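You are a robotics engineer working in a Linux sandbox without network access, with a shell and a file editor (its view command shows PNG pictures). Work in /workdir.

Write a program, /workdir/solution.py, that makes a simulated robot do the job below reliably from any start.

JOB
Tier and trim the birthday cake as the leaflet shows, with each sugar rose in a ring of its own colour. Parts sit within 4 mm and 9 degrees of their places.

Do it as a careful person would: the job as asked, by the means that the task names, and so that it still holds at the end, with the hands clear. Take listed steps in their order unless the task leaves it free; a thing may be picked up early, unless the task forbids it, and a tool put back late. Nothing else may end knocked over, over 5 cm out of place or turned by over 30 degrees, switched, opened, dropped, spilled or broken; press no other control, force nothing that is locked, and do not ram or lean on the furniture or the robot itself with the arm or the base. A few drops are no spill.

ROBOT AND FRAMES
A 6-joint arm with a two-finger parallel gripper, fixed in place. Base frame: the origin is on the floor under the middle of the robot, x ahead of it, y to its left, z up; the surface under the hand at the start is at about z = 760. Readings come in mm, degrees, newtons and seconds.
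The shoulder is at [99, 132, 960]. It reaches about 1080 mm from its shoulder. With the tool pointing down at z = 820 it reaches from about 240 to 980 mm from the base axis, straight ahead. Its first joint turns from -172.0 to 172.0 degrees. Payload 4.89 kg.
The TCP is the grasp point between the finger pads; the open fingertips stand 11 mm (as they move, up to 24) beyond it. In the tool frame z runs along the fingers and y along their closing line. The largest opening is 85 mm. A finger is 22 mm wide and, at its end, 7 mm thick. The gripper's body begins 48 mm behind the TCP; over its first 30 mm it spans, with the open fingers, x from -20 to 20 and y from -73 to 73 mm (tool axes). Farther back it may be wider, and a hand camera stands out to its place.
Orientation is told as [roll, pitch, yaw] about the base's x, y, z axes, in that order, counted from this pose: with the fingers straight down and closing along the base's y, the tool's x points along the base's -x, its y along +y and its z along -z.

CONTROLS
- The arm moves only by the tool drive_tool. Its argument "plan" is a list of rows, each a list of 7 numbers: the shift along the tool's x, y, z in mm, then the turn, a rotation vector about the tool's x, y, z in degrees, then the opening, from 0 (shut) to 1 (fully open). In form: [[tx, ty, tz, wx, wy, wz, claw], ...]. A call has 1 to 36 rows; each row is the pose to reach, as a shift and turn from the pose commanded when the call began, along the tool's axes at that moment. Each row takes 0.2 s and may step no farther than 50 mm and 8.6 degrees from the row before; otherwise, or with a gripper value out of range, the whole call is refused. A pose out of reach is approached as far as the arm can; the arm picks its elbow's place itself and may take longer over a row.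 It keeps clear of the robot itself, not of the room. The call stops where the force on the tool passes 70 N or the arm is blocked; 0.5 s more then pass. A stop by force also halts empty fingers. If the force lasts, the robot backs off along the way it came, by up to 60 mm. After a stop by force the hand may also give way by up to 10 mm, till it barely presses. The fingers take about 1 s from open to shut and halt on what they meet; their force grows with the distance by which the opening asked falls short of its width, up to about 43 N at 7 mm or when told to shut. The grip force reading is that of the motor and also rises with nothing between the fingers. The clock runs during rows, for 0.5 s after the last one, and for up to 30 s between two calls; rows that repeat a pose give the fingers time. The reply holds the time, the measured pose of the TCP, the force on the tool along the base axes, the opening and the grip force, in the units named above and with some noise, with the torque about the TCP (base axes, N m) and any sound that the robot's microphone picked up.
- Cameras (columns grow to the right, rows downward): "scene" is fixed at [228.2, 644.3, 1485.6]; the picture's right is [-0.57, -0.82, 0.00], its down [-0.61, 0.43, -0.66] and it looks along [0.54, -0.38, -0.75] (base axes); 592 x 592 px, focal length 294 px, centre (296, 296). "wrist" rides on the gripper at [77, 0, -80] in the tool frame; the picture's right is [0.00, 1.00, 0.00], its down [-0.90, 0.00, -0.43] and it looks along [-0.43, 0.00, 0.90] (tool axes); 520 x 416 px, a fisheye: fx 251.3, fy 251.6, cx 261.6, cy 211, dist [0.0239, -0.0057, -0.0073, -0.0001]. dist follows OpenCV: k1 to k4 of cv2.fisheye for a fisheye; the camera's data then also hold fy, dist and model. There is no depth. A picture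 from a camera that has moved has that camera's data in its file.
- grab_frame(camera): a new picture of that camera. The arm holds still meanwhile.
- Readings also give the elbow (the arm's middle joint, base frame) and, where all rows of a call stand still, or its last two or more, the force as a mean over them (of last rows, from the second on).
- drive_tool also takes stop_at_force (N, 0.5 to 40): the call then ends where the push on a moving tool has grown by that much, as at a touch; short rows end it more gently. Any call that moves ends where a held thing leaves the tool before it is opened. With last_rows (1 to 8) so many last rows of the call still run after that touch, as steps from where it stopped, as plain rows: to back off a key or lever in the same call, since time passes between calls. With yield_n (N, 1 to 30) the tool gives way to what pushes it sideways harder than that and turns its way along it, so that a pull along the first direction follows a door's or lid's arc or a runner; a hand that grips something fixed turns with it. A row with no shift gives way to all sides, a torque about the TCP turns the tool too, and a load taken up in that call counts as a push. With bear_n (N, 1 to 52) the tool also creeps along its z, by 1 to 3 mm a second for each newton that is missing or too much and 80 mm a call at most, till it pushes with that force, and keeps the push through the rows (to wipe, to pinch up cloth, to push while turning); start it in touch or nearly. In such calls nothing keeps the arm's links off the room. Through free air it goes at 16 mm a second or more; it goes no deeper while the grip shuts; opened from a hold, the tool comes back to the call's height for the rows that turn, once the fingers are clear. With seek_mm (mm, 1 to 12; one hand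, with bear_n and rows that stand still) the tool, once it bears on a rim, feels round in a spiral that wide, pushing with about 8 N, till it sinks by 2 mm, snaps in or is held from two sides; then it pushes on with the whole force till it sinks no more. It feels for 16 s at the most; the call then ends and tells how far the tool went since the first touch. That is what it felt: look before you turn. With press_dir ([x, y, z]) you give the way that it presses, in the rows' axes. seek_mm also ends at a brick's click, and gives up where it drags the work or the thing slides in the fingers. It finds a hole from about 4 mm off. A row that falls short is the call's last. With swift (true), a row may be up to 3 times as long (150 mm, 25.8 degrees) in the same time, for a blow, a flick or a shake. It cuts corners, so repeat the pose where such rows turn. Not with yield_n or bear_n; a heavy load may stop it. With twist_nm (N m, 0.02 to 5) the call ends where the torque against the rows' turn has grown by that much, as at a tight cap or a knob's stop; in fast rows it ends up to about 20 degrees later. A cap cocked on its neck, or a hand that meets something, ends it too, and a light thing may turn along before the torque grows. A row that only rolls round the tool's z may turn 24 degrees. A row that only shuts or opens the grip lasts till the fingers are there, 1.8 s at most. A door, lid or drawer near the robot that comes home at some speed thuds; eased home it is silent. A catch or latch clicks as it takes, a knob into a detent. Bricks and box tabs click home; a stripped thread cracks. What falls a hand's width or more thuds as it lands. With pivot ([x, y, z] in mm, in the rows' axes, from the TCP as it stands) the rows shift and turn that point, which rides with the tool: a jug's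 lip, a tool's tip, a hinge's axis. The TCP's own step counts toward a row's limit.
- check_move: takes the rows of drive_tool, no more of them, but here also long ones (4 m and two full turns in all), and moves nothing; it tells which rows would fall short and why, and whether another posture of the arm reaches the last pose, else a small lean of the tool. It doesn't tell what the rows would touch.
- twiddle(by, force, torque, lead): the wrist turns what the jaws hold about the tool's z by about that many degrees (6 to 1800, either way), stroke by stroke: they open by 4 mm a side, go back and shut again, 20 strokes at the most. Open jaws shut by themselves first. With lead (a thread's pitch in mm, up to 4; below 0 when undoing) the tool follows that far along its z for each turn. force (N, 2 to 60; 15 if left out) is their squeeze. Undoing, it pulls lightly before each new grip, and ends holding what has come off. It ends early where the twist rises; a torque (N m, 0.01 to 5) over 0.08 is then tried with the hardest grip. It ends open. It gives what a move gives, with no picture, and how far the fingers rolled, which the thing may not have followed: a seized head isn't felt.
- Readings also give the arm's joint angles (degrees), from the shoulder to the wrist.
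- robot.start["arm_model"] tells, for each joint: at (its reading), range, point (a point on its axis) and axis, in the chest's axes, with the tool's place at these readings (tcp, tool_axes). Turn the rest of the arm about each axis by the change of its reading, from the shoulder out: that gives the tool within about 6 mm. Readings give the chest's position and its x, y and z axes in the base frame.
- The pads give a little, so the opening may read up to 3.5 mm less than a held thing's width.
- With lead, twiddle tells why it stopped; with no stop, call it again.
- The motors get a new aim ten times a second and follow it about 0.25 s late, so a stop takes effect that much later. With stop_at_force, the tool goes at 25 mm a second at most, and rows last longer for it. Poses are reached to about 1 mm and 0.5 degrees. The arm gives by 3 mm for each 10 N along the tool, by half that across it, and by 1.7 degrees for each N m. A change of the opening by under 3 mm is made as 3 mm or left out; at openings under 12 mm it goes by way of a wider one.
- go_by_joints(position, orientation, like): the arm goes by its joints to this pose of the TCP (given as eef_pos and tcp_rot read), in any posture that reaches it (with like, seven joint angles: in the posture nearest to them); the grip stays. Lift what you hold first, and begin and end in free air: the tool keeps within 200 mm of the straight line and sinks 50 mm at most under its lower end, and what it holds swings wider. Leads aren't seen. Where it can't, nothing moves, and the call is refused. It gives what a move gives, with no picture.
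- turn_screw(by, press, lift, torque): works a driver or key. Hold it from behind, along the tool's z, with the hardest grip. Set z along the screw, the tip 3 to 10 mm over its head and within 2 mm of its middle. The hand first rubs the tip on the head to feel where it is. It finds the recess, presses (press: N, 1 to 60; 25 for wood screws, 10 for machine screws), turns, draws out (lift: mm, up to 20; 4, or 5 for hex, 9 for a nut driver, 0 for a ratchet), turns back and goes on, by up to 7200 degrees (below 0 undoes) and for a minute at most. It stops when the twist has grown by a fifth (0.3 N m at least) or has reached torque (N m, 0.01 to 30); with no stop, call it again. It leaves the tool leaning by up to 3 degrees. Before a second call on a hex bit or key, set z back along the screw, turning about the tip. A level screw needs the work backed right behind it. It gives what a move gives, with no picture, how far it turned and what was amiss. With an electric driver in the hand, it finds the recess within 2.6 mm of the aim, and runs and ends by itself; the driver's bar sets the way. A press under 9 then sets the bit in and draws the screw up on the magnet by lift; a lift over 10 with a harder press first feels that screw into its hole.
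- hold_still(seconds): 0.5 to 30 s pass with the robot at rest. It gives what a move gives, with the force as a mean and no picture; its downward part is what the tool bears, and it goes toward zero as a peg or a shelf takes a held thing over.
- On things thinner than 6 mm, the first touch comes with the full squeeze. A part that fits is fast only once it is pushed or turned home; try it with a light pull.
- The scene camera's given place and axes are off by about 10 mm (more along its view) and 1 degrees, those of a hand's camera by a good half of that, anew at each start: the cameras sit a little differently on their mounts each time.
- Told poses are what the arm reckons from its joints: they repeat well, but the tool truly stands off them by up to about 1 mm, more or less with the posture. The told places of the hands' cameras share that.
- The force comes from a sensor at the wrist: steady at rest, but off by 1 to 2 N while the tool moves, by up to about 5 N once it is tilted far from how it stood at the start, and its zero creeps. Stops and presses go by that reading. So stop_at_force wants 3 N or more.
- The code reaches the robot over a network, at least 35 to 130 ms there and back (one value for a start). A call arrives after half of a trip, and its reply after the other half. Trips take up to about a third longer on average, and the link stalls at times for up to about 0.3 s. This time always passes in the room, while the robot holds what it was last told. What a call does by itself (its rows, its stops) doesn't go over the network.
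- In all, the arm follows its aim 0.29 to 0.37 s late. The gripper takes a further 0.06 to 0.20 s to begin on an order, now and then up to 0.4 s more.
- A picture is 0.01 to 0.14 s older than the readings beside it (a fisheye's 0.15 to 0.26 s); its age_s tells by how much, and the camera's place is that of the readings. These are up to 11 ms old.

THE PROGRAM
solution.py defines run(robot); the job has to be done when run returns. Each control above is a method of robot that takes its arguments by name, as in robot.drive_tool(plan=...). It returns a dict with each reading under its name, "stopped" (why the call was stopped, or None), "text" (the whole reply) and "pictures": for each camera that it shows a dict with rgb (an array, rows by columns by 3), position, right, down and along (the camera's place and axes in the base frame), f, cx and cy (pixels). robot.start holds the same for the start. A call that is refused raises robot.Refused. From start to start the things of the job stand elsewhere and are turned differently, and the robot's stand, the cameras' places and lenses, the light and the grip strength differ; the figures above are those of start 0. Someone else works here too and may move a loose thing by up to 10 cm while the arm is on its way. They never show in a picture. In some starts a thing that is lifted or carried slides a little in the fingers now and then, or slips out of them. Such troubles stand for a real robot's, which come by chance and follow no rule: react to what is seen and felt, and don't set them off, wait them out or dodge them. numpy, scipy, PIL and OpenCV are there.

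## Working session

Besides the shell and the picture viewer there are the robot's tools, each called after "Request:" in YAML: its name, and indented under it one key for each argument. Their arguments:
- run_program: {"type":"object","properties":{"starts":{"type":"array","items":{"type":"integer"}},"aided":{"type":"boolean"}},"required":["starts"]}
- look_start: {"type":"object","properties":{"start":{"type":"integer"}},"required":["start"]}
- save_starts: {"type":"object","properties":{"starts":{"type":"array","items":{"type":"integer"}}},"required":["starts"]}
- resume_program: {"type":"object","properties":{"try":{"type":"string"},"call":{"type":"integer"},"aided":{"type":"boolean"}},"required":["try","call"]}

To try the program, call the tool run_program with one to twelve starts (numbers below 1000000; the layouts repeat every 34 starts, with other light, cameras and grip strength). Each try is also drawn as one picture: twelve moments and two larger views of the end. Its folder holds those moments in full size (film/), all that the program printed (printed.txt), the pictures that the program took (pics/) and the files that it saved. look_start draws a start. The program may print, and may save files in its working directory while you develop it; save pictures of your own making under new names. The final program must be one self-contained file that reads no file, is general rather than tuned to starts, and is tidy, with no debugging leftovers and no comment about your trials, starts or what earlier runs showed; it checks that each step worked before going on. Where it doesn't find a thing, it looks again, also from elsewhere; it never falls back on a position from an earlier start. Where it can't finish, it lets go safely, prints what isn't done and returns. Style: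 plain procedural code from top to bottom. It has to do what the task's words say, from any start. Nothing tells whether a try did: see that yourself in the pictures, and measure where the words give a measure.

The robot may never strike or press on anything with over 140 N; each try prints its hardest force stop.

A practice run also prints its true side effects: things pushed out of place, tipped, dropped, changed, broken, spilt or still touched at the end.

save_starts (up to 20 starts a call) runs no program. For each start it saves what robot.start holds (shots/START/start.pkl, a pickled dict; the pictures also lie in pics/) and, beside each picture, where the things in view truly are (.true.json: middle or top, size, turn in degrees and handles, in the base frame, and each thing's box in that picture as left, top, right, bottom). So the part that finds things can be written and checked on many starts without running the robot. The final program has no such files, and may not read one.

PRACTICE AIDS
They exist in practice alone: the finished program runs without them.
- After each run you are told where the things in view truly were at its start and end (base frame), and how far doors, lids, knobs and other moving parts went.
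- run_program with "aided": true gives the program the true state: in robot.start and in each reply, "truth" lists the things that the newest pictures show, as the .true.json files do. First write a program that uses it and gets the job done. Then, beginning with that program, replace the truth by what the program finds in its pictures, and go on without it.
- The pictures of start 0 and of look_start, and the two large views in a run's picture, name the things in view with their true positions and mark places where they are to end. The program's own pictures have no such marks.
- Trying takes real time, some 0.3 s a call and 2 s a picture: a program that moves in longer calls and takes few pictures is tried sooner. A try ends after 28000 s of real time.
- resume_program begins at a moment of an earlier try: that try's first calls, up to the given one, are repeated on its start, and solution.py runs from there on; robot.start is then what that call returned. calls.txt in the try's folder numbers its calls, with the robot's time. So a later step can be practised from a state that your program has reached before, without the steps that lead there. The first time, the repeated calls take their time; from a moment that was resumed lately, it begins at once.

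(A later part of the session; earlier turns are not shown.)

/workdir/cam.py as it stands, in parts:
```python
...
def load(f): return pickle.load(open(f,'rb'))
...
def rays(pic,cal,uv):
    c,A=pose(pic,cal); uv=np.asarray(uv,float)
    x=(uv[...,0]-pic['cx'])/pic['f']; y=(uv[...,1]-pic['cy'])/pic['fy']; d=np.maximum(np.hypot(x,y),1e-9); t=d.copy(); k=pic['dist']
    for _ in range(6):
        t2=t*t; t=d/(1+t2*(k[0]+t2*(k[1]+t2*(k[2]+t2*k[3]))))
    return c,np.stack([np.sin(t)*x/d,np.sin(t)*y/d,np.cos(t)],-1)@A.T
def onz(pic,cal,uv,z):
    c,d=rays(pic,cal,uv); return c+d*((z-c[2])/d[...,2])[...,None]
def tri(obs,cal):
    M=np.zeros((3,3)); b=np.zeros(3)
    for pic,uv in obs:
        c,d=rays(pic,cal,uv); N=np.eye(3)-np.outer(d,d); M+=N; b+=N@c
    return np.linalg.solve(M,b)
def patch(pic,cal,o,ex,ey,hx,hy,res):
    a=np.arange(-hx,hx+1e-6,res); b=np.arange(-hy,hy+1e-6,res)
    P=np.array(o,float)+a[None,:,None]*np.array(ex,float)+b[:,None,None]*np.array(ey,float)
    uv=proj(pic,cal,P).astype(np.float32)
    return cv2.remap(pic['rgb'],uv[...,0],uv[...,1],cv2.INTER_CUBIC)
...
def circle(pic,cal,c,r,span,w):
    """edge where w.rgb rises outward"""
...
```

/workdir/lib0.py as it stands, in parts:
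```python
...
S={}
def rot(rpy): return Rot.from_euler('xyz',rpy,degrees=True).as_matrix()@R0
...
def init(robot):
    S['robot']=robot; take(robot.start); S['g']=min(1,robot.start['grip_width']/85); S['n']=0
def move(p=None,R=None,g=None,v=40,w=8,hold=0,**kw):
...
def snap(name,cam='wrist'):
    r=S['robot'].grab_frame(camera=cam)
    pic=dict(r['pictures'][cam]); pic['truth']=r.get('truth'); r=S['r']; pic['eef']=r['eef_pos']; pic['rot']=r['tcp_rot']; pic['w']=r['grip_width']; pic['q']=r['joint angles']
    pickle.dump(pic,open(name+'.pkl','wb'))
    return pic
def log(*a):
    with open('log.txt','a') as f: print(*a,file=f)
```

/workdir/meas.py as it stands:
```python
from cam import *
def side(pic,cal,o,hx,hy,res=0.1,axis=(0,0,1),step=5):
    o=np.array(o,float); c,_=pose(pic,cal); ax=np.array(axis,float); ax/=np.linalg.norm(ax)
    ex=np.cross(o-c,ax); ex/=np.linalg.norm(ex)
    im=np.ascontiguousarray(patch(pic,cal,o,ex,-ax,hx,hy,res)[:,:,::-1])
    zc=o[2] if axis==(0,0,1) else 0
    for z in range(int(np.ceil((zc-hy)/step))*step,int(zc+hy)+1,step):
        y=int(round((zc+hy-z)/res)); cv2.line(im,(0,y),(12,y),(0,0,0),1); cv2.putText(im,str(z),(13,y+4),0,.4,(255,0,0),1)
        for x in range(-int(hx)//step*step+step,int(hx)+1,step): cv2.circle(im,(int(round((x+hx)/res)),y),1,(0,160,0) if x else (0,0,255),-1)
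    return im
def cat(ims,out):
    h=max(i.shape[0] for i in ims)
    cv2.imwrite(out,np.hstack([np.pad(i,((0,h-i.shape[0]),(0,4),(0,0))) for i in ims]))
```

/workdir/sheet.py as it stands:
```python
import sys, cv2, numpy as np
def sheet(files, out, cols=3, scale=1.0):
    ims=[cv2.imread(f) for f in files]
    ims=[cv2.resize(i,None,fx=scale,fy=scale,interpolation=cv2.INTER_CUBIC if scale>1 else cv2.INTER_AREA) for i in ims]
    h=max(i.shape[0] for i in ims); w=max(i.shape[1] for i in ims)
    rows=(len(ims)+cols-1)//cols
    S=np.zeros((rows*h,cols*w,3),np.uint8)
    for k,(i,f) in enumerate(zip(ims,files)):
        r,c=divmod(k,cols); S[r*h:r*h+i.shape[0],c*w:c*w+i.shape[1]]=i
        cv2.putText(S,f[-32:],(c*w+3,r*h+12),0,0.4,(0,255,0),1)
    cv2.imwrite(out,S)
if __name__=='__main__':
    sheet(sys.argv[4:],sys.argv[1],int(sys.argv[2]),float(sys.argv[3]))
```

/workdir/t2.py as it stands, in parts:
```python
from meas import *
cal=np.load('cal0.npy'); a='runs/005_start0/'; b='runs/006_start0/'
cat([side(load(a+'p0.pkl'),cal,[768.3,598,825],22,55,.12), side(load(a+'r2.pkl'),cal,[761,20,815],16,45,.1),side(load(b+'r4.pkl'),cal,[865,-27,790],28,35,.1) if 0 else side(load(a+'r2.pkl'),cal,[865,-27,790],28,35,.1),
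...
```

View /workdir/v/a.png

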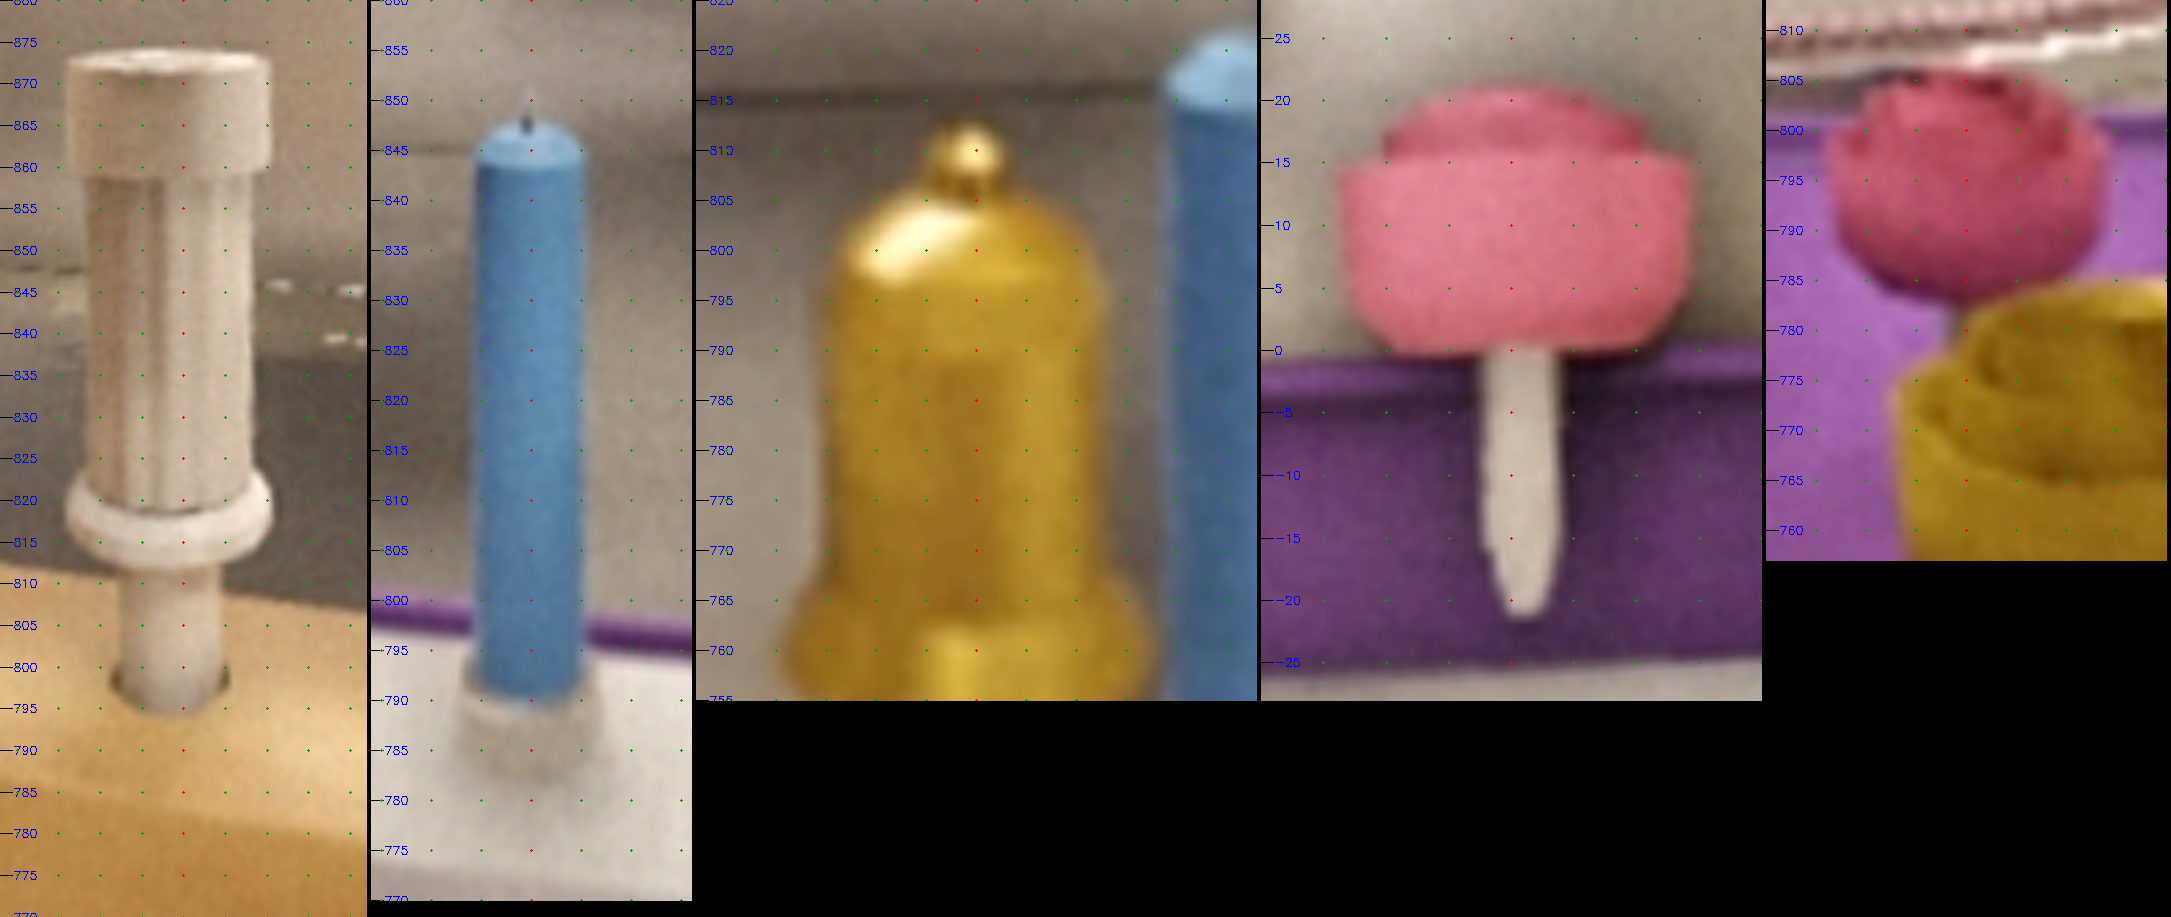

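View /workdir/v/b.png

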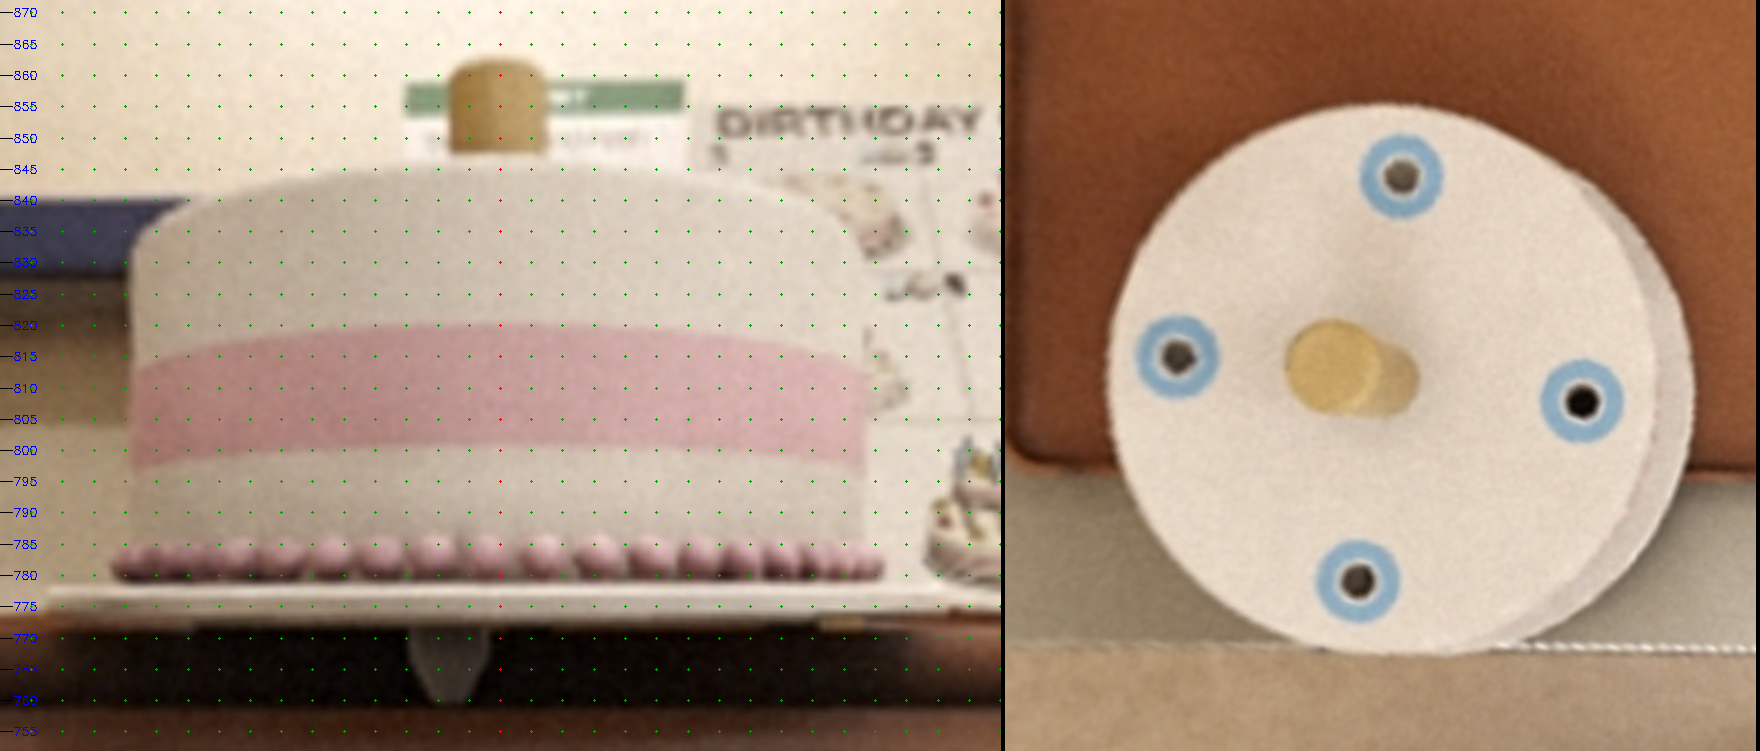

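```bash
cd /workdir; cat > t3.py <<'E'
from meas import *
cal=np.load('cal0.npy'); a='runs/005_start0/'; b='runs/006_start0/'
ims=[]
for n in ('c0','g6','g3','g0'):
    p=load(a+n+'.pkl'); R=rot(p['rot']); o=np.array(p['eef'])+R@[11,0,-10]
    im=np.ascontiguousarray(patch(p,cal,o+R@[0,35,0],R[:,1],R[:,2],42,45,.18)[:,:,::-1]); im=(255*(im/255.)**.6).astype(np.uint8)
    for z in range(-50,35,10):
        y=int((z+55)/.18); cv2.putText(im,str(z),(0,y+4),0,.4,(255,0,0),1)
        for x in range(0,75,10): cv2.circle(im,(int((x+7)/.18),y),1,(0,255,0) if x else (0,0,255),-1)
    ims.append(im)
cat(ims,'v/a.png')
ims=[]
for f in (b+'e0.pkl',b+'e1.pkl','runs/004_start0/l0.pkl'):
    p=load(f); im=cv2.resize(np.ascontiguousarray(p['rgb'][::-1,::-1,::-1]),None,fx=1.3,fy=1.3)
    ims.append(im)
cat(ims,'v/b.png')
E
python3 t3.py
```

```text
(no output)
```

View /workdir/v/a.png

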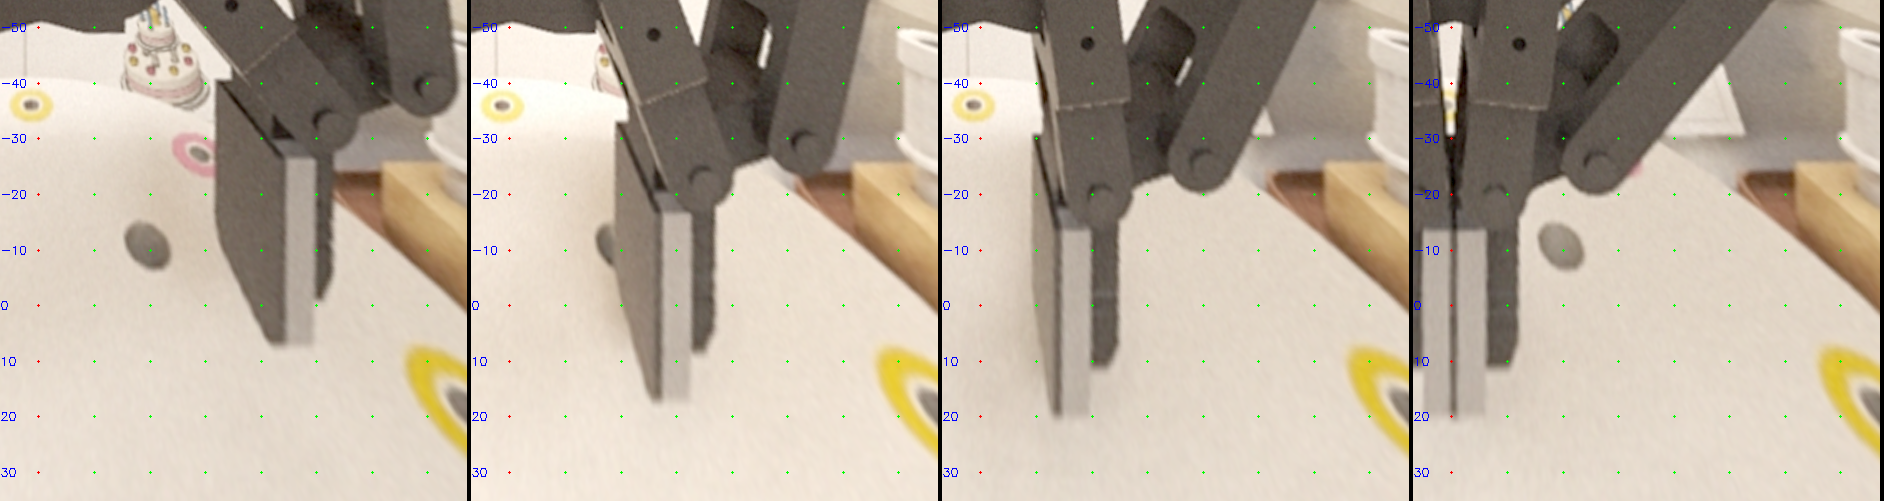

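View /workdir/v/b.png

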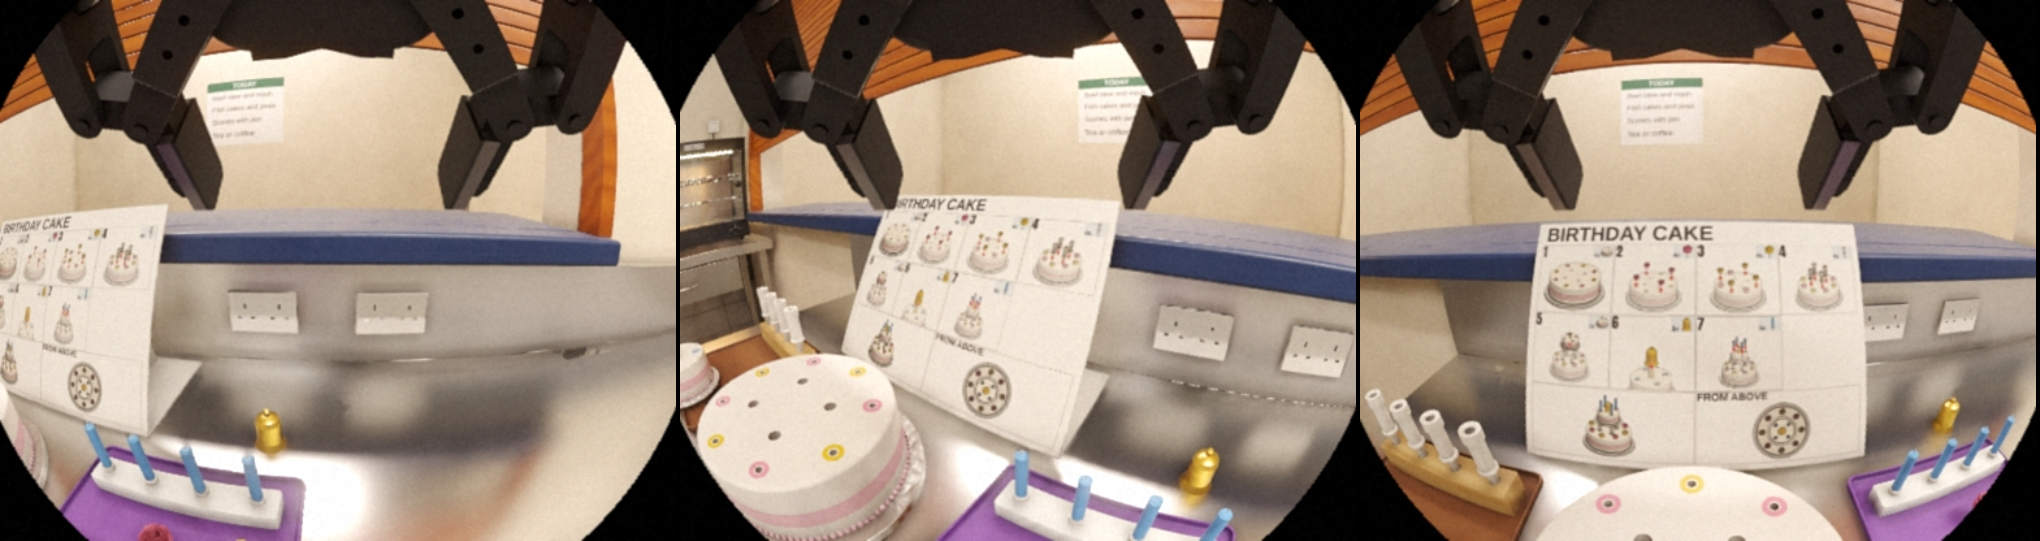

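```bash
cd /workdir; cat > t4.py <<'E'
from meas import *
np.set_printoptions(precision=1,suppress=True)
cal=np.load('cal0.npy'); a='runs/005_start0/'; b='runs/006_start0/'
e0,e1,l0=load(b+'e0.pkl'),load(b+'e1.pkl'),load('runs/004_start0/l0.pkl')
def u(x,y,s=1.3): return np.array([519-(x/s),415-(y/s)])
print('TR',tri([(e0,u(167,205)),(e1,u(438,202)),(l0,u(493,225))],cal))
print('BR',tri([(e0,u(147,433)),(e1,u(379,453)),(l0,u(504,456))],cal))
print('TL',tri([(e1,u(217,196)),(l0,u(179,224))],cal))
print('BL',onz(l0,cal,u(167,453),760),'foot',onz(e0,cal,u(201,363),760),'wall',onz(e0,cal,u(330,360),760))
r2=load(a+'r2.pkl')
for x in (1000,1020,1040,1060,1080):
    o=[]
    for p,uv in ((e0,u(330,236)),(e0,u(330,262)),(r2,u(1400-936,98,1.8)),(r2,u(1400-936,140,1.8))):
        c,d=rays(p,cal,uv); o.append((c+d*(x-c[0])/d[0])[2])
    print(x,np.array(o))
s=load('shots/0/start.pkl')['pictures']['scene']
ims=[]
for f in ('runs/004_start0/r0.pkl','runs/004_start0/t0.pkl'):
    p=load(f); o=np.array([660,50 if 'r0' in f else 620,768 if 'r0' in f else 770])
    im=np.ascontiguousarray(patch(p,cal,o,[0,-1,0],[-1,0,0],200,200,.45)[:,:,::-1])
    for x in range(480,860,20):
        cv2.putText(im,str(x),(0,int((o[0]+200-x)/.45)+4),0,.4,(255,0,0),1)
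        for y in range(int(o[1]-180)//20*20,int(o[1]+200),20):
            cv2.circle(im,(int((o[1]+200-y)/.45),int((o[0]+200-x)/.45)),1,(0,255,0),-1)
            if x==480: cv2.putText(im,str(y),(int((o[1]+200-y)/.45)-10,880),0,.35,(255,0,0),1)
    ims.append(im)
cat(ims,'v/a.png')
E
python3 t4.py
```

```text
TR [ 989.   125.3 1024.7]
BR [843.2 126.3 768. ]
TL [1029.6  565.4 1022.3]
BL [848.6 548.7 760. ] foot [1032.7  124.7  760. ] wall [1061.4  -92.   760. ]
1000 [977.5 943.3 984.1 947.5]
1020 [974.3 938.3 989.3 950.8]
1040 [971.  933.4 994.4 954. ]
1060 [967.7 928.5 999.6 957.3]
1080 [ 964.4  923.5 1004.7  960.5]
```

View /workdir/v/a.png

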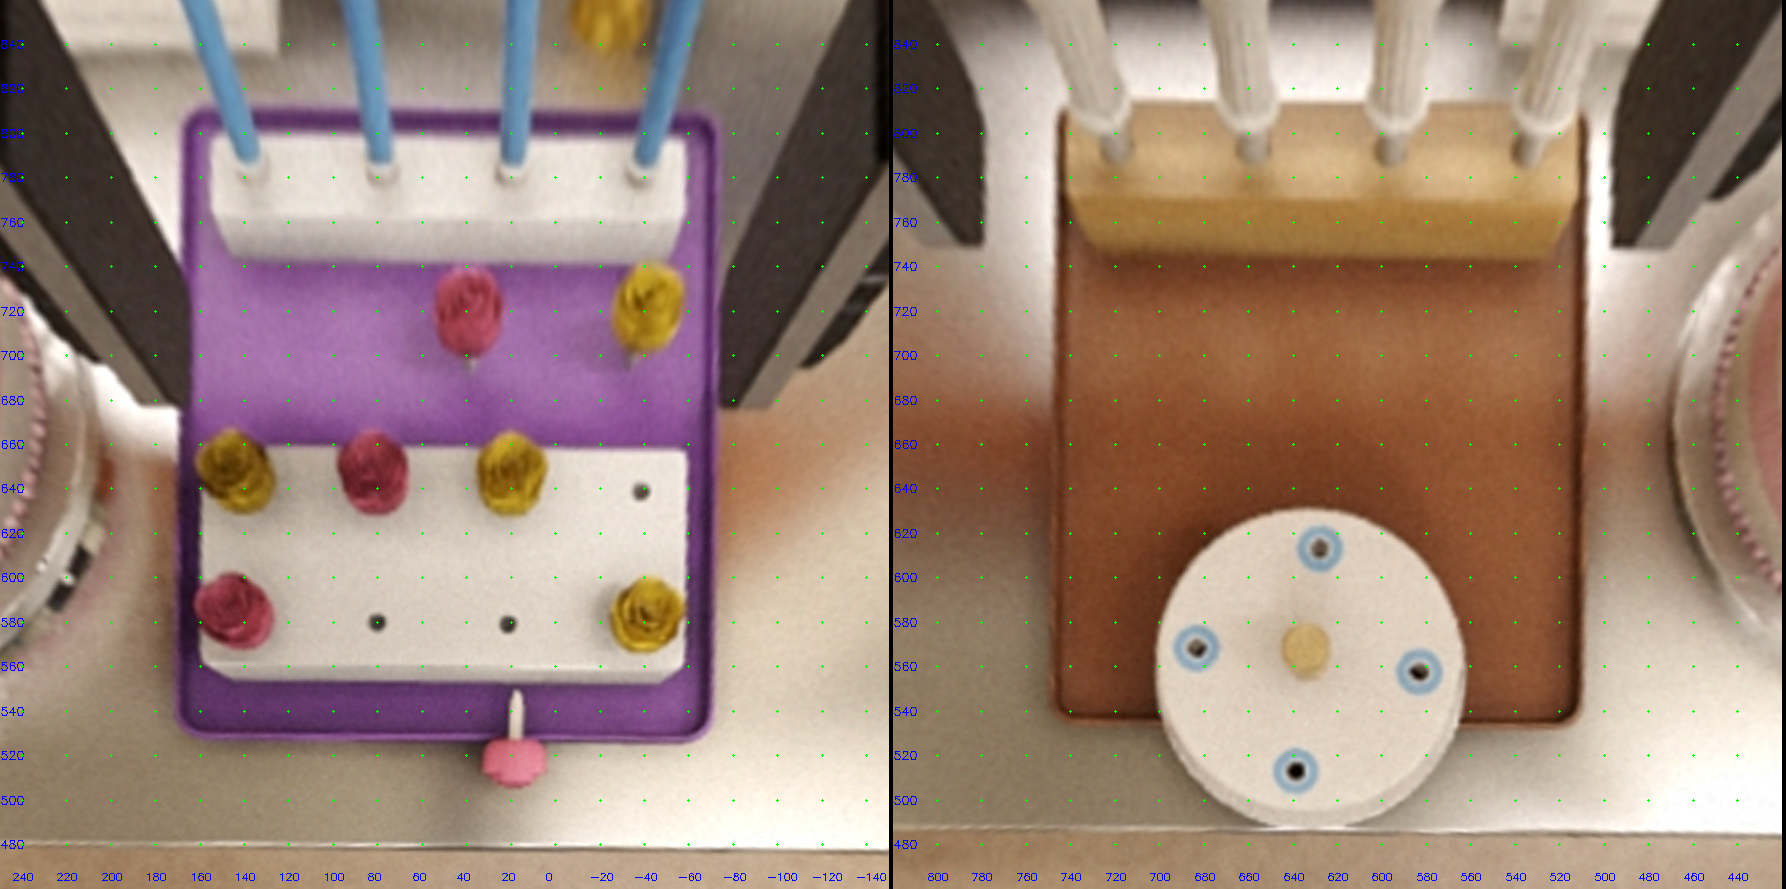

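```bash
cd /workdir; cat > e2.py <<'E'
def truth(name,near):
    r=S['robot'].grab_frame(camera='scene'); T=[t for t in r['truth'] if name in t['name']]
    if T:
        t=min(T,key=lambda t:np.linalg.norm(np.array(t['centre'][:2])-near[:2])); log('TRUTH',t['name'],t['centre'],t['yaw'],t['tilt'],t['foot_top_z'])
def fine(p,R,g=None):
    move(p,R,g,hold=2); move(p,R,g,hold=2)
def hole(r,a): 
    a=np.radians(a-.8); return np.array([669.83+r*np.cos(a),339.27+r*np.sin(a),847.])
def down(p,R,z1,z2,f=5,step=4):
    for z in list(np.arange(z1,z2,-step))+[z2]:
        r=move([p[0],p[1],z],R,v=2,hold=2,stop_at_force=f)
        if r['stopped']: break
def run(robot):
    init(robot); V=rot([0,0,0])
    for k,(src,a,off,g) in enumerate([([573,130],135,0,25),([627,75],225,2,0),([695,38],45,3.5,22)]):
        log('--- rose',k); z=816.6 if k<2 else 811.6
        move([*src,900],V,45/85); fine([*src,z+25],V); move([*src,z],V,v=10,hold=1); move(g=g/85,hold=4); move([*src,z+30],V,v=5,hold=2); snap('h%d'%k); move([*src,920],V)
        h=hole(90,a)+[0,off,0]; move([h[0],h[1],920],V); fine([h[0],h[1],900],V); snap('i%d'%k)
        down(h,V,896,872); move(g=45/85,hold=4); move([h[0],h[1],920],V); truth('rose',h)
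    T=rot([0,-35,40])
    for k,src in enumerate([[767.6,542.2],[768.3,598.2],[769.1,654.2],[769.9,710.2]]):
        log('--- pillar',k); g=np.array([*src,850])-T[:,2]*8
        move([700,500,1000],T,45/85); fine(g+[0,0,50],T); move(g,T,v=10,hold=1); move(g=0,hold=4); move(g+[0,0,50],T,v=5,hold=2); snap('hp%d'%k); move(g+[-40,-40,150],T)
        h=hole(46,[-45,45,-135,135][k])-T[:,2]*8; move([h[0],h[1],1000],T); fine([h[0],h[1],937],T); snap('ip%d'%k)
        down(h,T,931,880,step=8); move(g=45/85,hold=4); move([h[0],h[1],1000],T); truth('pillar',h)
    log('--- tier'); T=rot([0,0,-6.3+45])
    move([556,632,1000],T); fine([556,632,890],T); move([556,632,857],T,v=10,hold=1); move(g=0,hold=4); move([556,632,890],T,v=5,hold=3); snap('ht'); move([556,632,1020],T,v=20)
    h=hole(0,0); T=rot([0,0,-.8]); move([h[0],h[1],1020],T,v=20); fine([h[0],h[1],1002],T); snap('it'); snap('its','scene')
    down(h,T,998,982,f=6,step=3); move(g=45/85,hold=4); move([h[0],h[1],1080],T); truth('top',h)
    log('--- bell')
    move([865,-27,1080],V,55/85); fine([865,-27,850],V); move([865,-27,803],V,v=10,hold=1); move(g=0,hold=4); move([865,-27,850],V,v=10,hold=3); snap('hb'); move([800,0,1080],V)
    move([h[0],h[1],1080],V); fine([h[0],h[1],1037],V); snap('ib'); down(h,V,1032,998,step=6); move(g=45/85,hold=4); move([h[0],h[1],1100],V); truth('bell',h)
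    for k,(src,a) in enumerate([([763,128],45),([762.2,74],135)]):
        log('--- candle'); 
        move([*src,1100],V,30/85); fine([*src,890],V); move([*src,848],V,v=10,hold=1); move(g=0,hold=4); move([*src,890],V,v=5,hold=3); snap('hc%d'%k); move([*src,1100],V)
        h=hole(40,a); move([h[0],h[1],1100],V); fine([h[0],h[1],1046],V); snap('ic%d'%k); down(h,V,1042,1018,step=4); move(g=30/85,hold=4); move([h[0],h[1],1100],V); truth('candle',h)
    move([600,339,1100],rot([0,-20,0]),1,hold=2); snap('end')
E
cat lib0.py e2.py > solution.py
```

```text
(no output)
```

Request:
run_program:
  starts: [0]
  aided: true

```text
start 0: the program ran to its end; ended at 396 s after 247 calls; force stops 0; side effects: tc top broken; picture: runs/008_start0/film.png
truly, at the start (base frame, mm): bottom cake tier middle [670.0, 337.0, 803.0], turned -91.0 degrees; sugar rose middle [573.0, 130.0, 789.0], turned -91.0 degrees; sugar rose middle [526.0, 18.0, 775.0], turned 85.0 degrees; sugar rose middle [627.0, 75.0, 789.0], turned -91.0 degrees; sugar rose middle [695.0, 38.0, 784.0], turned 26.0 degrees; sugar rose middle [697.0, -34.0, 784.0], turned -76.0 degrees; sugar rose middle [571.0, -32.0, 789.0], turned -91.0 degrees; sugar rose middle [628.0, 129.0, 789.0], turned -91.0 degrees; sugar rose middle [626.0, 21.0, 789.0], turned -91.0 degrees; cake pillar middle [770.0, 710.0, 819.0], turned -91.0 degrees; cake pillar middle [769.0, 654.0, 819.0], turned -91.0 degrees; cake pillar middle [768.0, 598.0, 819.0], turned -91.0 degrees; cake pillar middle [768.0, 542.0, 819.0], turned -91.0 degrees; top cake tier middle [556.0, 632.0, 812.0], turned 129.0 degrees; cake bell middle [865.0, -27.0, 785.0], turned 19.0 degrees; cake candle middle [763.0, 128.0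, 807.0], turned -91.0 degrees
truly, at the end (base frame, mm): bottom cake tier middle [670.0, 338.0, 803.0], turned -90.0 degrees; sugar rose middle [607.0, 404.0, 846.0], turned -90.0 degrees; sugar rose middle [526.0, 18.0, 775.0], turned 85.0 degrees; sugar rose middle [606.0, 276.0, 846.0], turned -90.0 degrees; sugar rose middle [734.0, 404.0, 846.0], turned 23.0 degrees; sugar rose middle [697.0, -34.0, 784.0], turned -76.0 degrees; sugar rose middle [571.0, -32.0, 789.0], turned -91.0 degrees; sugar rose middle [628.0, 129.0, 789.0], turned -91.0 degrees; sugar rose middle [626.0, 21.0, 789.0], turned -91.0 degrees; cake pillar middle [638.0, 372.0, 849.0], turned -93.0 degrees; cake pillar middle [638.0, 307.0, 849.0], turned -106.0 degrees; cake pillar middle [703.0, 372.0, 849.0], turned -93.0 degrees; cake pillar middle [702.0, 306.0, 849.0], turned -106.0 degrees; top cake tier middle [671.0, 339.0, 940.0], turned 90.0 degrees; cake bell middle [672.0, 338.0, 981.0], turned 18.0 degrees; cake candle middle [680.0, 554.0, 771.0], turned 141.0 degrees
```

```bash
cd /workdir; d=$(ls -d runs/*_start0 | tail -1); echo $d; sed -e 's/MOVE \[[^]]*\] -> //' -e 's/ T \[[^]]*\]//' -e 's/\] \[[^]]*\] F/] F/' $d/log.txt | awk '/---|TRUTH|force|left|stop/ || ($NF+0>3 && $NF ~ /^[0-9.]+$/)' | cut -c1-130 | head -150
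```

```text
runs/008_start0
--- rose 0
[573.5, 130.4, 816.3] F [0.62, -0.26, 0.48] w 27.2 10.9 
[572.9, 129.5, 846.6] F [0.68, -0.37, -0.09] w 27.2 11.0 
[573.3, 130.6, 920.6] F [0.9, 0.0, -0.7] w 27.2 11.0 
[607.0, 403.5, 920.3] F [0.8, -0.3, -0.1] w 27.2 10.4 
[607.1, 403.4, 899.5] F [1.14, -0.22, -0.28] w 27.2 11.0 
[607.5, 404.3, 899.6] F [1.42, 0.0, 0.33] w 27.2 10.8 
[606.9, 403.6, 896.4] F [0.82, -0.46, 0.58] w 27.2 10.3 
[607.1, 403.3, 892.4] F [0.49, -0.74, -0.19] w 27.2 10.4 
[607.4, 403.9, 887.5] F [0.65, 0.24, 0.01] w 27.2 10.9 
[606.8, 404.1, 883.8] F [1.07, -0.23, -0.9] w 27.2 10.5 
[606.6, 404.3, 880.4] F [0.74, -0.06, 0.16] w 27.2 10.7 
[607.6, 403.8, 876.4] F [0.47, -0.66, 0.19] w 27.2 10.3 
[607.2, 403.2, 872.0] F [0.28, -0.47, 2.54] w 27.2 10.7 
TRUTH sugar rose [607.0, 402.0, 846.0] -90.0 0 [826.0, 867.0]
--- rose 1
[627.4, 75.2, 817.1] F [0.47, -0.25, 0.17] w 27.2 42.8 
[627.1, 75.3, 846.8] F [0.96, -0.49, -0.33] w 27.2 42.8 
[626.6, 74.5, 919.6] F [0.3, -0.3, -0.3] w 27.2 42.9 
[605.0, 278.6, 919.1] F [0.3, -0.8, -0.2] w 27.2 43.3 
[605.2, 277.9, 900.5] F [0.4, -0.22, 0.14] w 27.2 42.5 
[605.5, 278.7, 899.6] F [0.36, -0.1, 0.15] w 27.2 42.6 
[605.8, 278.8, 895.8] F [0.86, 0.02, -0.11] w 27.2 42.5 
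[604.4, 278.3, 892.4] F [0.13, -0.71, 0.24] w 27.2 42.9 
[605.2, 277.5, 888.1] F [-0.03, -3.4, 0.85] w 27.2 42.5 
[605.5, 277.6, 884.5] F [0.19, -6.13, 0.89] w 27.2 42.6 
[605.6, 278.1, 880.5] F [-0.08, -7.67, 1.93] w 27.2 42.3 
[605.4, 279.1, 876.1] F [0.84, -8.33, 1.93] w 27.2 43.2 
[605.1, 279.1, 873.6] F [0.12, -4.06, 6.4] w 27.2 42.3 stopped in row 5: the force on the tool changed by as much as was asked; th
TRUTH sugar rose [605.0, 278.0, 846.0] -91.0 0 [826.0, 867.0]
--- rose 2
[695.4, 38.0, 811.8] F [0.55, -0.73, -0.1] w 27.2 21.1 
[694.9, 38.3, 841.2] F [1.2, -0.11, -0.66] w 27.2 20.8 
[694.9, 38.4, 920.3] F [0.6, 0.8, -0.6] w 27.2 20.9 
[735.2, 405.1, 919.4] F [0.6, -0.3, 0.3] w 27.2 20.5 
[734.4, 405.2, 900.3] F [0.6, 0.0, -0.29] w 27.2 20.4 
[734.3, 405.3, 900.3] F [0.78, -0.34, 0.24] w 27.2 20.9 
[734.5, 405.2, 895.8] F [-0.13, -0.05, -0.63] w 27.2 21.5 
[733.8, 406.3, 893.8] F [-0.89, -0.48, 4.05] w 27.2 21.1 
[735.2, 404.3, 886.0] F [1.22, -3.54, 1.59] w 27.2 19.8 
[734.9, 404.5, 884.4] F [2.56, -3.71, 1.46] w 27.2 19.5 
[734.5, 404.7, 879.8] F [2.68, -6.52, 2.12] w 27.2 19.8 
[734.3, 405.7, 876.4] F [3.84, -6.72, 2.3] w 27.2 20.3 
[733.8, 406.0, 872.0] F [0.32, -6.98, 2.74] w 27.2 20.3 
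TRUTH sugar rose [734.0, 405.0, 846.0] 24.0 0 [826.0, 867.0]
--- pillar 0
[764.3, 539.1, 856.1] F [0.96, -0.91, -0.49] w 23.2 42.7 
[764.1, 539.1, 906.6] F [-0.29, -0.43, -1.34] w 23.2 42.9 
[724.2, 499.8, 1006.4] F [0.5, -0.7, -1.2] w 23.2 42.9 
[699.0, 302.7, 999.8] F [-0.1, -0.7, -0.3] w 23.2 42.4 
[698.2, 303.6, 937.3] F [0.64, -0.51, -1.1] w 23.2 42.3 
[698.4, 303.5, 937.2] F [0.57, -0.82, -1.05] w 23.2 42.5 
[698.6, 303.2, 930.6] F [-0.33, -0.06, -0.85] w 23.2 42.3 
[698.7, 304.1, 923.4] F [-0.79, 2.37, -1.57] w 23.2 42.9 
[697.8, 303.2, 914.8] F [-0.19, 1.92, 0.17] w 22.8 42.6 
[698.3, 303.4, 907.6] F [-1.24, 3.19, 0.73] w 22.8 42.5 
[698.6, 303.3, 898.9] F [-1.37, 3.1, 0.93] w 22.8 42.4 
[698.5, 304.1, 891.7] F [-1.21, 4.21, 0.48] w 22.8 42.6 
[698.2, 303.8, 886.7] F [-1.0, 0.8, -0.2] w 22.8 43.3 stopped in row 6: the force on the tool changed by as much as was asked; the
TRUTH cake pillar [703.0, 307.0, 850.0] -92.0 0 [797.0, 902.0]
--- pillar 1
[765.0, 594.8, 857.2] F [0.19, -0.42, -0.17] w 23.2 42.4 
[765.4, 595.4, 906.0] F [0.4, -0.59, -0.94] w 23.2 42.9 
[724.0, 555.5, 1006.5] F [0.1, 0.0, -1.2] w 23.2 42.6 
[698.7, 368.7, 1000.7] F [0.8, -0.4, -0.4] w 23.2 42.5 
[699.0, 368.7, 937.0] F [-0.09, 0.21, -0.6] w 23.2 42.7 
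[700.0, 368.2, 937.1] F [-0.02, -0.38, -0.21] w 23.2 42.7 
[699.0, 368.2, 931.3] F [-0.05, -0.48, -0.95] w 23.2 42.3 
[699.1, 368.9, 923.1] F [0.18, 0.07, -1.14] w 23.2 42.7 
[699.4, 368.6, 914.9] F [0.07, 0.72, -0.6] w 23.2 43.0 
[699.6, 368.5, 907.2] F [0.03, 1.81, 0.63] w 22.8 43.1 
[698.4, 368.2, 899.1] F [-0.13, 4.05, 0.89] w 22.8 42.4 
[699.4, 368.9, 891.0] F [-1.84, 2.79, 0.44] w 22.8 42.6 
[699.3, 368.8, 886.8] F [1.3, 0.6, 0.6] w 22.8 42.8 stopped in row 6: the force on the tool changed by as much as was asked; the c
TRUTH cake pillar [703.0, 372.0, 850.0] -93.0 0 [797.0, 902.0]
--- pillar 2
[765.7, 651.2, 855.9] F [0.44, -0.09, -0.33] w 23.2 42.8 
[765.7, 651.3, 906.9] F [0.28, -0.94, -1.9] w 23.2 42.6 
[725.6, 610.6, 1006.6] F [0.1, -0.1, -0.9] w 23.2 42.3 
[632.3, 304.7, 1000.4] F [1.1, 0.0, -1.4] w 23.2 42.5 
[634.5, 303.8, 937.9] F [-0.1, -0.1, -0.82] w 23.2 42.6 
[632.9, 304.8, 936.2] F [0.06, -0.45, -0.65] w 23.2 42.9 
[633.8, 304.4, 931.4] F [0.22, -0.19, -0.77] w 23.2 42.9 
[633.5, 304.1, 922.6] F [0.14, -0.31, -0.47] w 22.8 42.9 
[632.9, 304.3, 915.1] F [-0.01, -0.59, -0.48] w 22.8 42.5 
[632.8, 304.2, 906.9] F [0.13, -0.36, -0.88] w 22.8 42.7 
[633.7, 304.6, 899.6] F [-0.18, 0.01, -1.09] w 22.8 42.5 
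[633.1, 304.0, 891.3] F [-0.67, 3.23, 0.91] w 22.8 42.7 
[633.1, 304.5, 884.0] F [-0.26, 2.11, 3.71] w 22.8 42.4 
[633.8, 304.5, 881.9] F [-1.09, 3.11, 4.73] w 22.8 42.8 stopped in row 5: the force on the tool changed by as much as was asked; t
TRUTH cake pillar [638.0, 307.0, 850.0] -94.0 0 [797.0, 902.0]
--- pillar 3
[766.0, 706.9, 856.0] F [0.22, -0.58, -0.2] w 22.8 42.5 
[766.0, 707.0, 907.1] F [0.27, -0.11, -0.66] w 22.8 42.4 
[725.9, 667.7, 1005.7] F [0.4, -0.1, -0.3] w 22.8 43.0 
[635.0, 370.2, 999.9] F [0.2, 0.1, -0.7] w 22.8 42.3 
[634.5, 368.6, 937.1] F [0.29, -0.48, -0.51] w 22.8 42.7 
[633.8, 369.1, 936.5] F [0.15, -0.51, -1.18] w 22.8 43.1 
[634.2, 369.8, 931.0] F [0.45, -0.84, -0.09] w 22.8 42.9 
[634.4, 368.8, 923.1] F [0.64, -0.67, -0.69] w 22.8 42.8 
[634.3, 369.0, 915.1] F [0.05, -0.48, -0.98] w 22.8 42.6 
[634.5, 369.7, 906.6] F [0.12, -0.4, -1.0] w 22.8 42.9 
[634.5, 369.9, 899.2] F [0.51, -0.13, -0.74] w 22.8 42.5 
[633.8, 369.0, 890.9] F [0.1, -0.88, -0.76] w 22.8 43.0 
[633.7, 369.3, 883.9] F [0.45, 0.19, 2.2] w 22.8 43.3 
[634.1, 369.3, 883.2] F [-0.88, 1.57, 6.25] w 22.8 42.3 stopped in row 4: the force on the tool changed by as much as was asked; t
TRUTH cake pillar [638.0, 371.0, 850.0] -93.0 0 [797.0, 902.0]
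--- tier
[555.7, 632.1, 857.2] F [0.56, 0.01, 0.09] w 8.4 42.5 
[556.4, 631.7, 889.3] F [0.64, -0.35, -3.47] w 6.0 42.2 
[556.1, 632.5, 1020.1] F [0.5, -0.2, -3.9] w 6.0 41.8 
[671.3, 339.8, 1020.6] F [0.4, -0.6, -3.8] w 6.0 42.0 
[670.0, 339.8, 1001.9] F [0.72, -0.44, -3.72] w 6.0 42.3 
[670.0, 339.8, 1001.9] F [0.44, -0.51, -3.44] w 6.0 41.7 
[669.5, 339.1, 998.9] F [0.46, -0.18, -3.38] w 6.0 42.0 
[669.8, 339.3, 994.5] F [0.11, -0.07, -3.56] w 6.0 42.1 
[669.7, 339.5, 992.5] F [0.05, -0.7, -3.54] w 6.0 41.7 
[669.9, 339.4, 988.2] F [-0.15, -0.31, -3.75] w 6.0 41.3 
[669.7, 338.9, 986.3] F [0.46, -0.44, -4.0] w 6.0 41.4 
[669.4, 339.2, 984.8] F [-0.07, 0.91, 0.64] w 6.0 41.5 
[670.6, 339.5, 983.7] F [-0.36, -0.69, 1.92] w 6.0 41.9 stopped in row 4: the force on the tool changed by as much as was asked; t
TRUTH top cake tier [671.0, 339.0, 940.0] 90.0 0 [892.0, 988.0]
--- bell
[864.6, -26.5, 803.1] F [0.34, 0.51, -0.63] w 28.4 42.5 
[865.2, -27.3, 849.7] F [-0.31, -0.25, -0.32] w 28.4 42.3 
[799.1, 1.2, 1079.9] F [0.1, 0.0, -0.6] w 28.4 42.6 
[670.8, 339.5, 1078.6] F [0.8, 0.2, -0.3] w 28.4 42.8 
[669.5, 338.9, 1037.7] F [0.82, -0.21, -1.1] w 28.4 42.8 
[669.8, 338.9, 1036.7] F [0.15, -0.4, -0.72] w 28.4 42.3 
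[670.4, 339.8, 1032.6] F [0.39, 0.09, -0.3] w 28.4 43.1 
[669.0, 339.5, 1025.4] F [0.5, 0.01, -0.32] w 28.4 42.5 
[669.8, 338.9, 1020.4] F [0.47, -0.07, 0.14] w 28.4 42.9 
[670.2, 339.6, 1013.5] F [0.65, -0.08, -0.2] w 28.4 42.7 
[669.8, 339.0, 1008.1] F [0.44, -0.23, -0.29] w 28.4 42.5 
[669.6, 339.2, 1002.2] F [0.06, -0.57, -0.26] w 28.4 42.7 
[670.1, 339.6, 998.9] F [-0.03, -0.54, 2.18] w 28.4 42.7 
TRUTH cake bell [671.0, 339.0, 981.0] 18.0 0 [956.0, 1007.0]
--- candle
[762.8, 128.8, 847.2] F [1.13, 0.04, -0.23] w 10.8 43.3 
[763.0, 127.5, 890.1] F [0.33, -0.45, -0.65] w 10.8 43.0 
[763.4, 128.3, 1100.6] F [-0.3, -0.5, -0.9] w 10.8 42.9 
[698.9, 367.8, 1099.8] F [1.0, -0.8, 0.0] w 10.8 42.5 
[698.7, 366.9, 1045.6] F [0.9, 0.2, -0.37] w 10.8 42.1 
[698.7, 366.9, 1045.6] F [0.53, 0.23, 0.13] w 10.8 43.1 
[698.1, 367.5, 1042.3] F [0.6, 0.15, -0.18] w 10.8 43.4 
[698.1, 367.2, 1038.3] F [0.31, 0.15, -0.15] w 10.8 42.6 
[699.2, 367.8, 1033.6] F [0.21, 0.06, -0.42] w 10.8 42.8 
[698.6, 366.6, 1030.6] F [0.15, 0.13, -0.45] w 10.8 43.3 
[697.7, 367.2, 1025.9] F [0.61, 0.18, -0.14] w 10.8 42.8 
[699.3, 367.5, 1022.1] F [0.16, 0.28, -0.21] w 10.8 42.6 
```

```bash
cd /workdir; d=runs/008_start0; tail -32 $d/log.txt | sed -e 's/MOVE \[[^]]*\] -> //' -e 's/ T \[[^]]*\]//' -e 's/\] \[[^]]*\] F/] F/' | cut -c1-200; cd $d; python3 ../../sheet.py ../../v/a.png 4 1 $(for n in h0 i0 i2 hp0 ip3 ht it hb ib hc0 ic1 end; do python3 -c "
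import pickle,cv2
cv2.imwrite('/tmp/$n.png',pickle.load(open('$n.pkl','rb'))['rgb'][::-1,::-1,::-1])"; echo /tmp/$n.png; done)
```

```text
[698.1, 367.5, 1042.3] F [0.6, 0.15, -0.18] w 10.8 43.4 
[698.1, 367.2, 1038.3] F [0.31, 0.15, -0.15] w 10.8 42.6 
[699.2, 367.8, 1033.6] F [0.21, 0.06, -0.42] w 10.8 42.8 
[698.6, 366.6, 1030.6] F [0.15, 0.13, -0.45] w 10.8 43.3 
[697.7, 367.2, 1025.9] F [0.61, 0.18, -0.14] w 10.8 42.8 
[699.3, 367.5, 1022.1] F [0.16, 0.28, -0.21] w 10.8 42.6 
[697.8, 367.1, 1018.9] F [0.11, -0.75, 3.45] w 10.8 42.9 
[697.6, 367.1, 1018.8] F [0.53, -0.13, 0.09] w 30.4 0.1 
[698.9, 367.1, 1098.8] F [0.1, -0.5, 0.0] w 30.4 0.1 
TRUTH cake candle [680.0, 554.0, 771.0] 140.0 92 [760.0, 782.0]
--- candle
[762.0, 73.7, 1100.5] F [0.8, 0.3, 0.0] w 30.4 0.1 
[761.5, 73.3, 890.5] F [1.36, -0.71, -0.19] w 30.4 0.0 
[762.2, 74.1, 889.5] F [0.38, 0.26, -0.19] w 30.4 0.1 
[762.0, 73.9, 847.7] F [-0.1, -0.2, 0.0] w 30.4 0.0 
[762.0, 73.9, 847.7] F [-0.18, -0.2, -0.06] w 10.8 43.5 
[762.4, 74.0, 890.4] F [0.32, -0.92, -0.51] w 10.8 42.4 
[762.8, 74.9, 1100.1] F [1.0, -0.7, -1.5] w 10.8 43.1 
[642.3, 368.0, 1098.6] F [0.7, -0.5, -0.3] w 10.8 43.1 
[642.1, 368.2, 1045.8] F [1.04, 0.15, -0.35] w 10.8 43.5 
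[641.7, 367.7, 1046.0] F [1.36, 0.21, -0.07] w 10.8 43.2 
[641.7, 367.7, 1042.4] F [0.83, -0.31, -0.7] w 10.8 42.4 
[642.2, 368.4, 1038.4] F [0.13, 0.26, -0.25] w 10.8 42.6 
[642.0, 368.2, 1033.7] F [0.45, -0.53, -0.32] w 10.8 42.6 
[642.1, 368.0, 1030.0] F [0.59, -0.82, -0.29] w 10.8 43.6 
[641.7, 367.2, 1025.9] F [0.61, 0.47, 0.04] w 10.8 43.0 
[642.3, 368.0, 1022.3] F [0.75, -0.5, -0.33] w 10.8 43.0 
[641.7, 368.3, 1019.3] F [0.4, -0.2, 3.28] w 10.8 42.8 
[641.6, 368.3, 1019.2] F [0.81, -0.01, -0.53] w 30.4 0.0 
[642.4, 367.7, 1098.7] F [0.7, -0.6, -0.1] w 30.4 0.0 
TRUTH cake candle [586.0, 381.0, 853.0] -101.0 93 [844.0, 863.0]
[599.6, 338.8, 1100.1] F [0.88, -0.22, -0.01] w 85.2 0.0 
```

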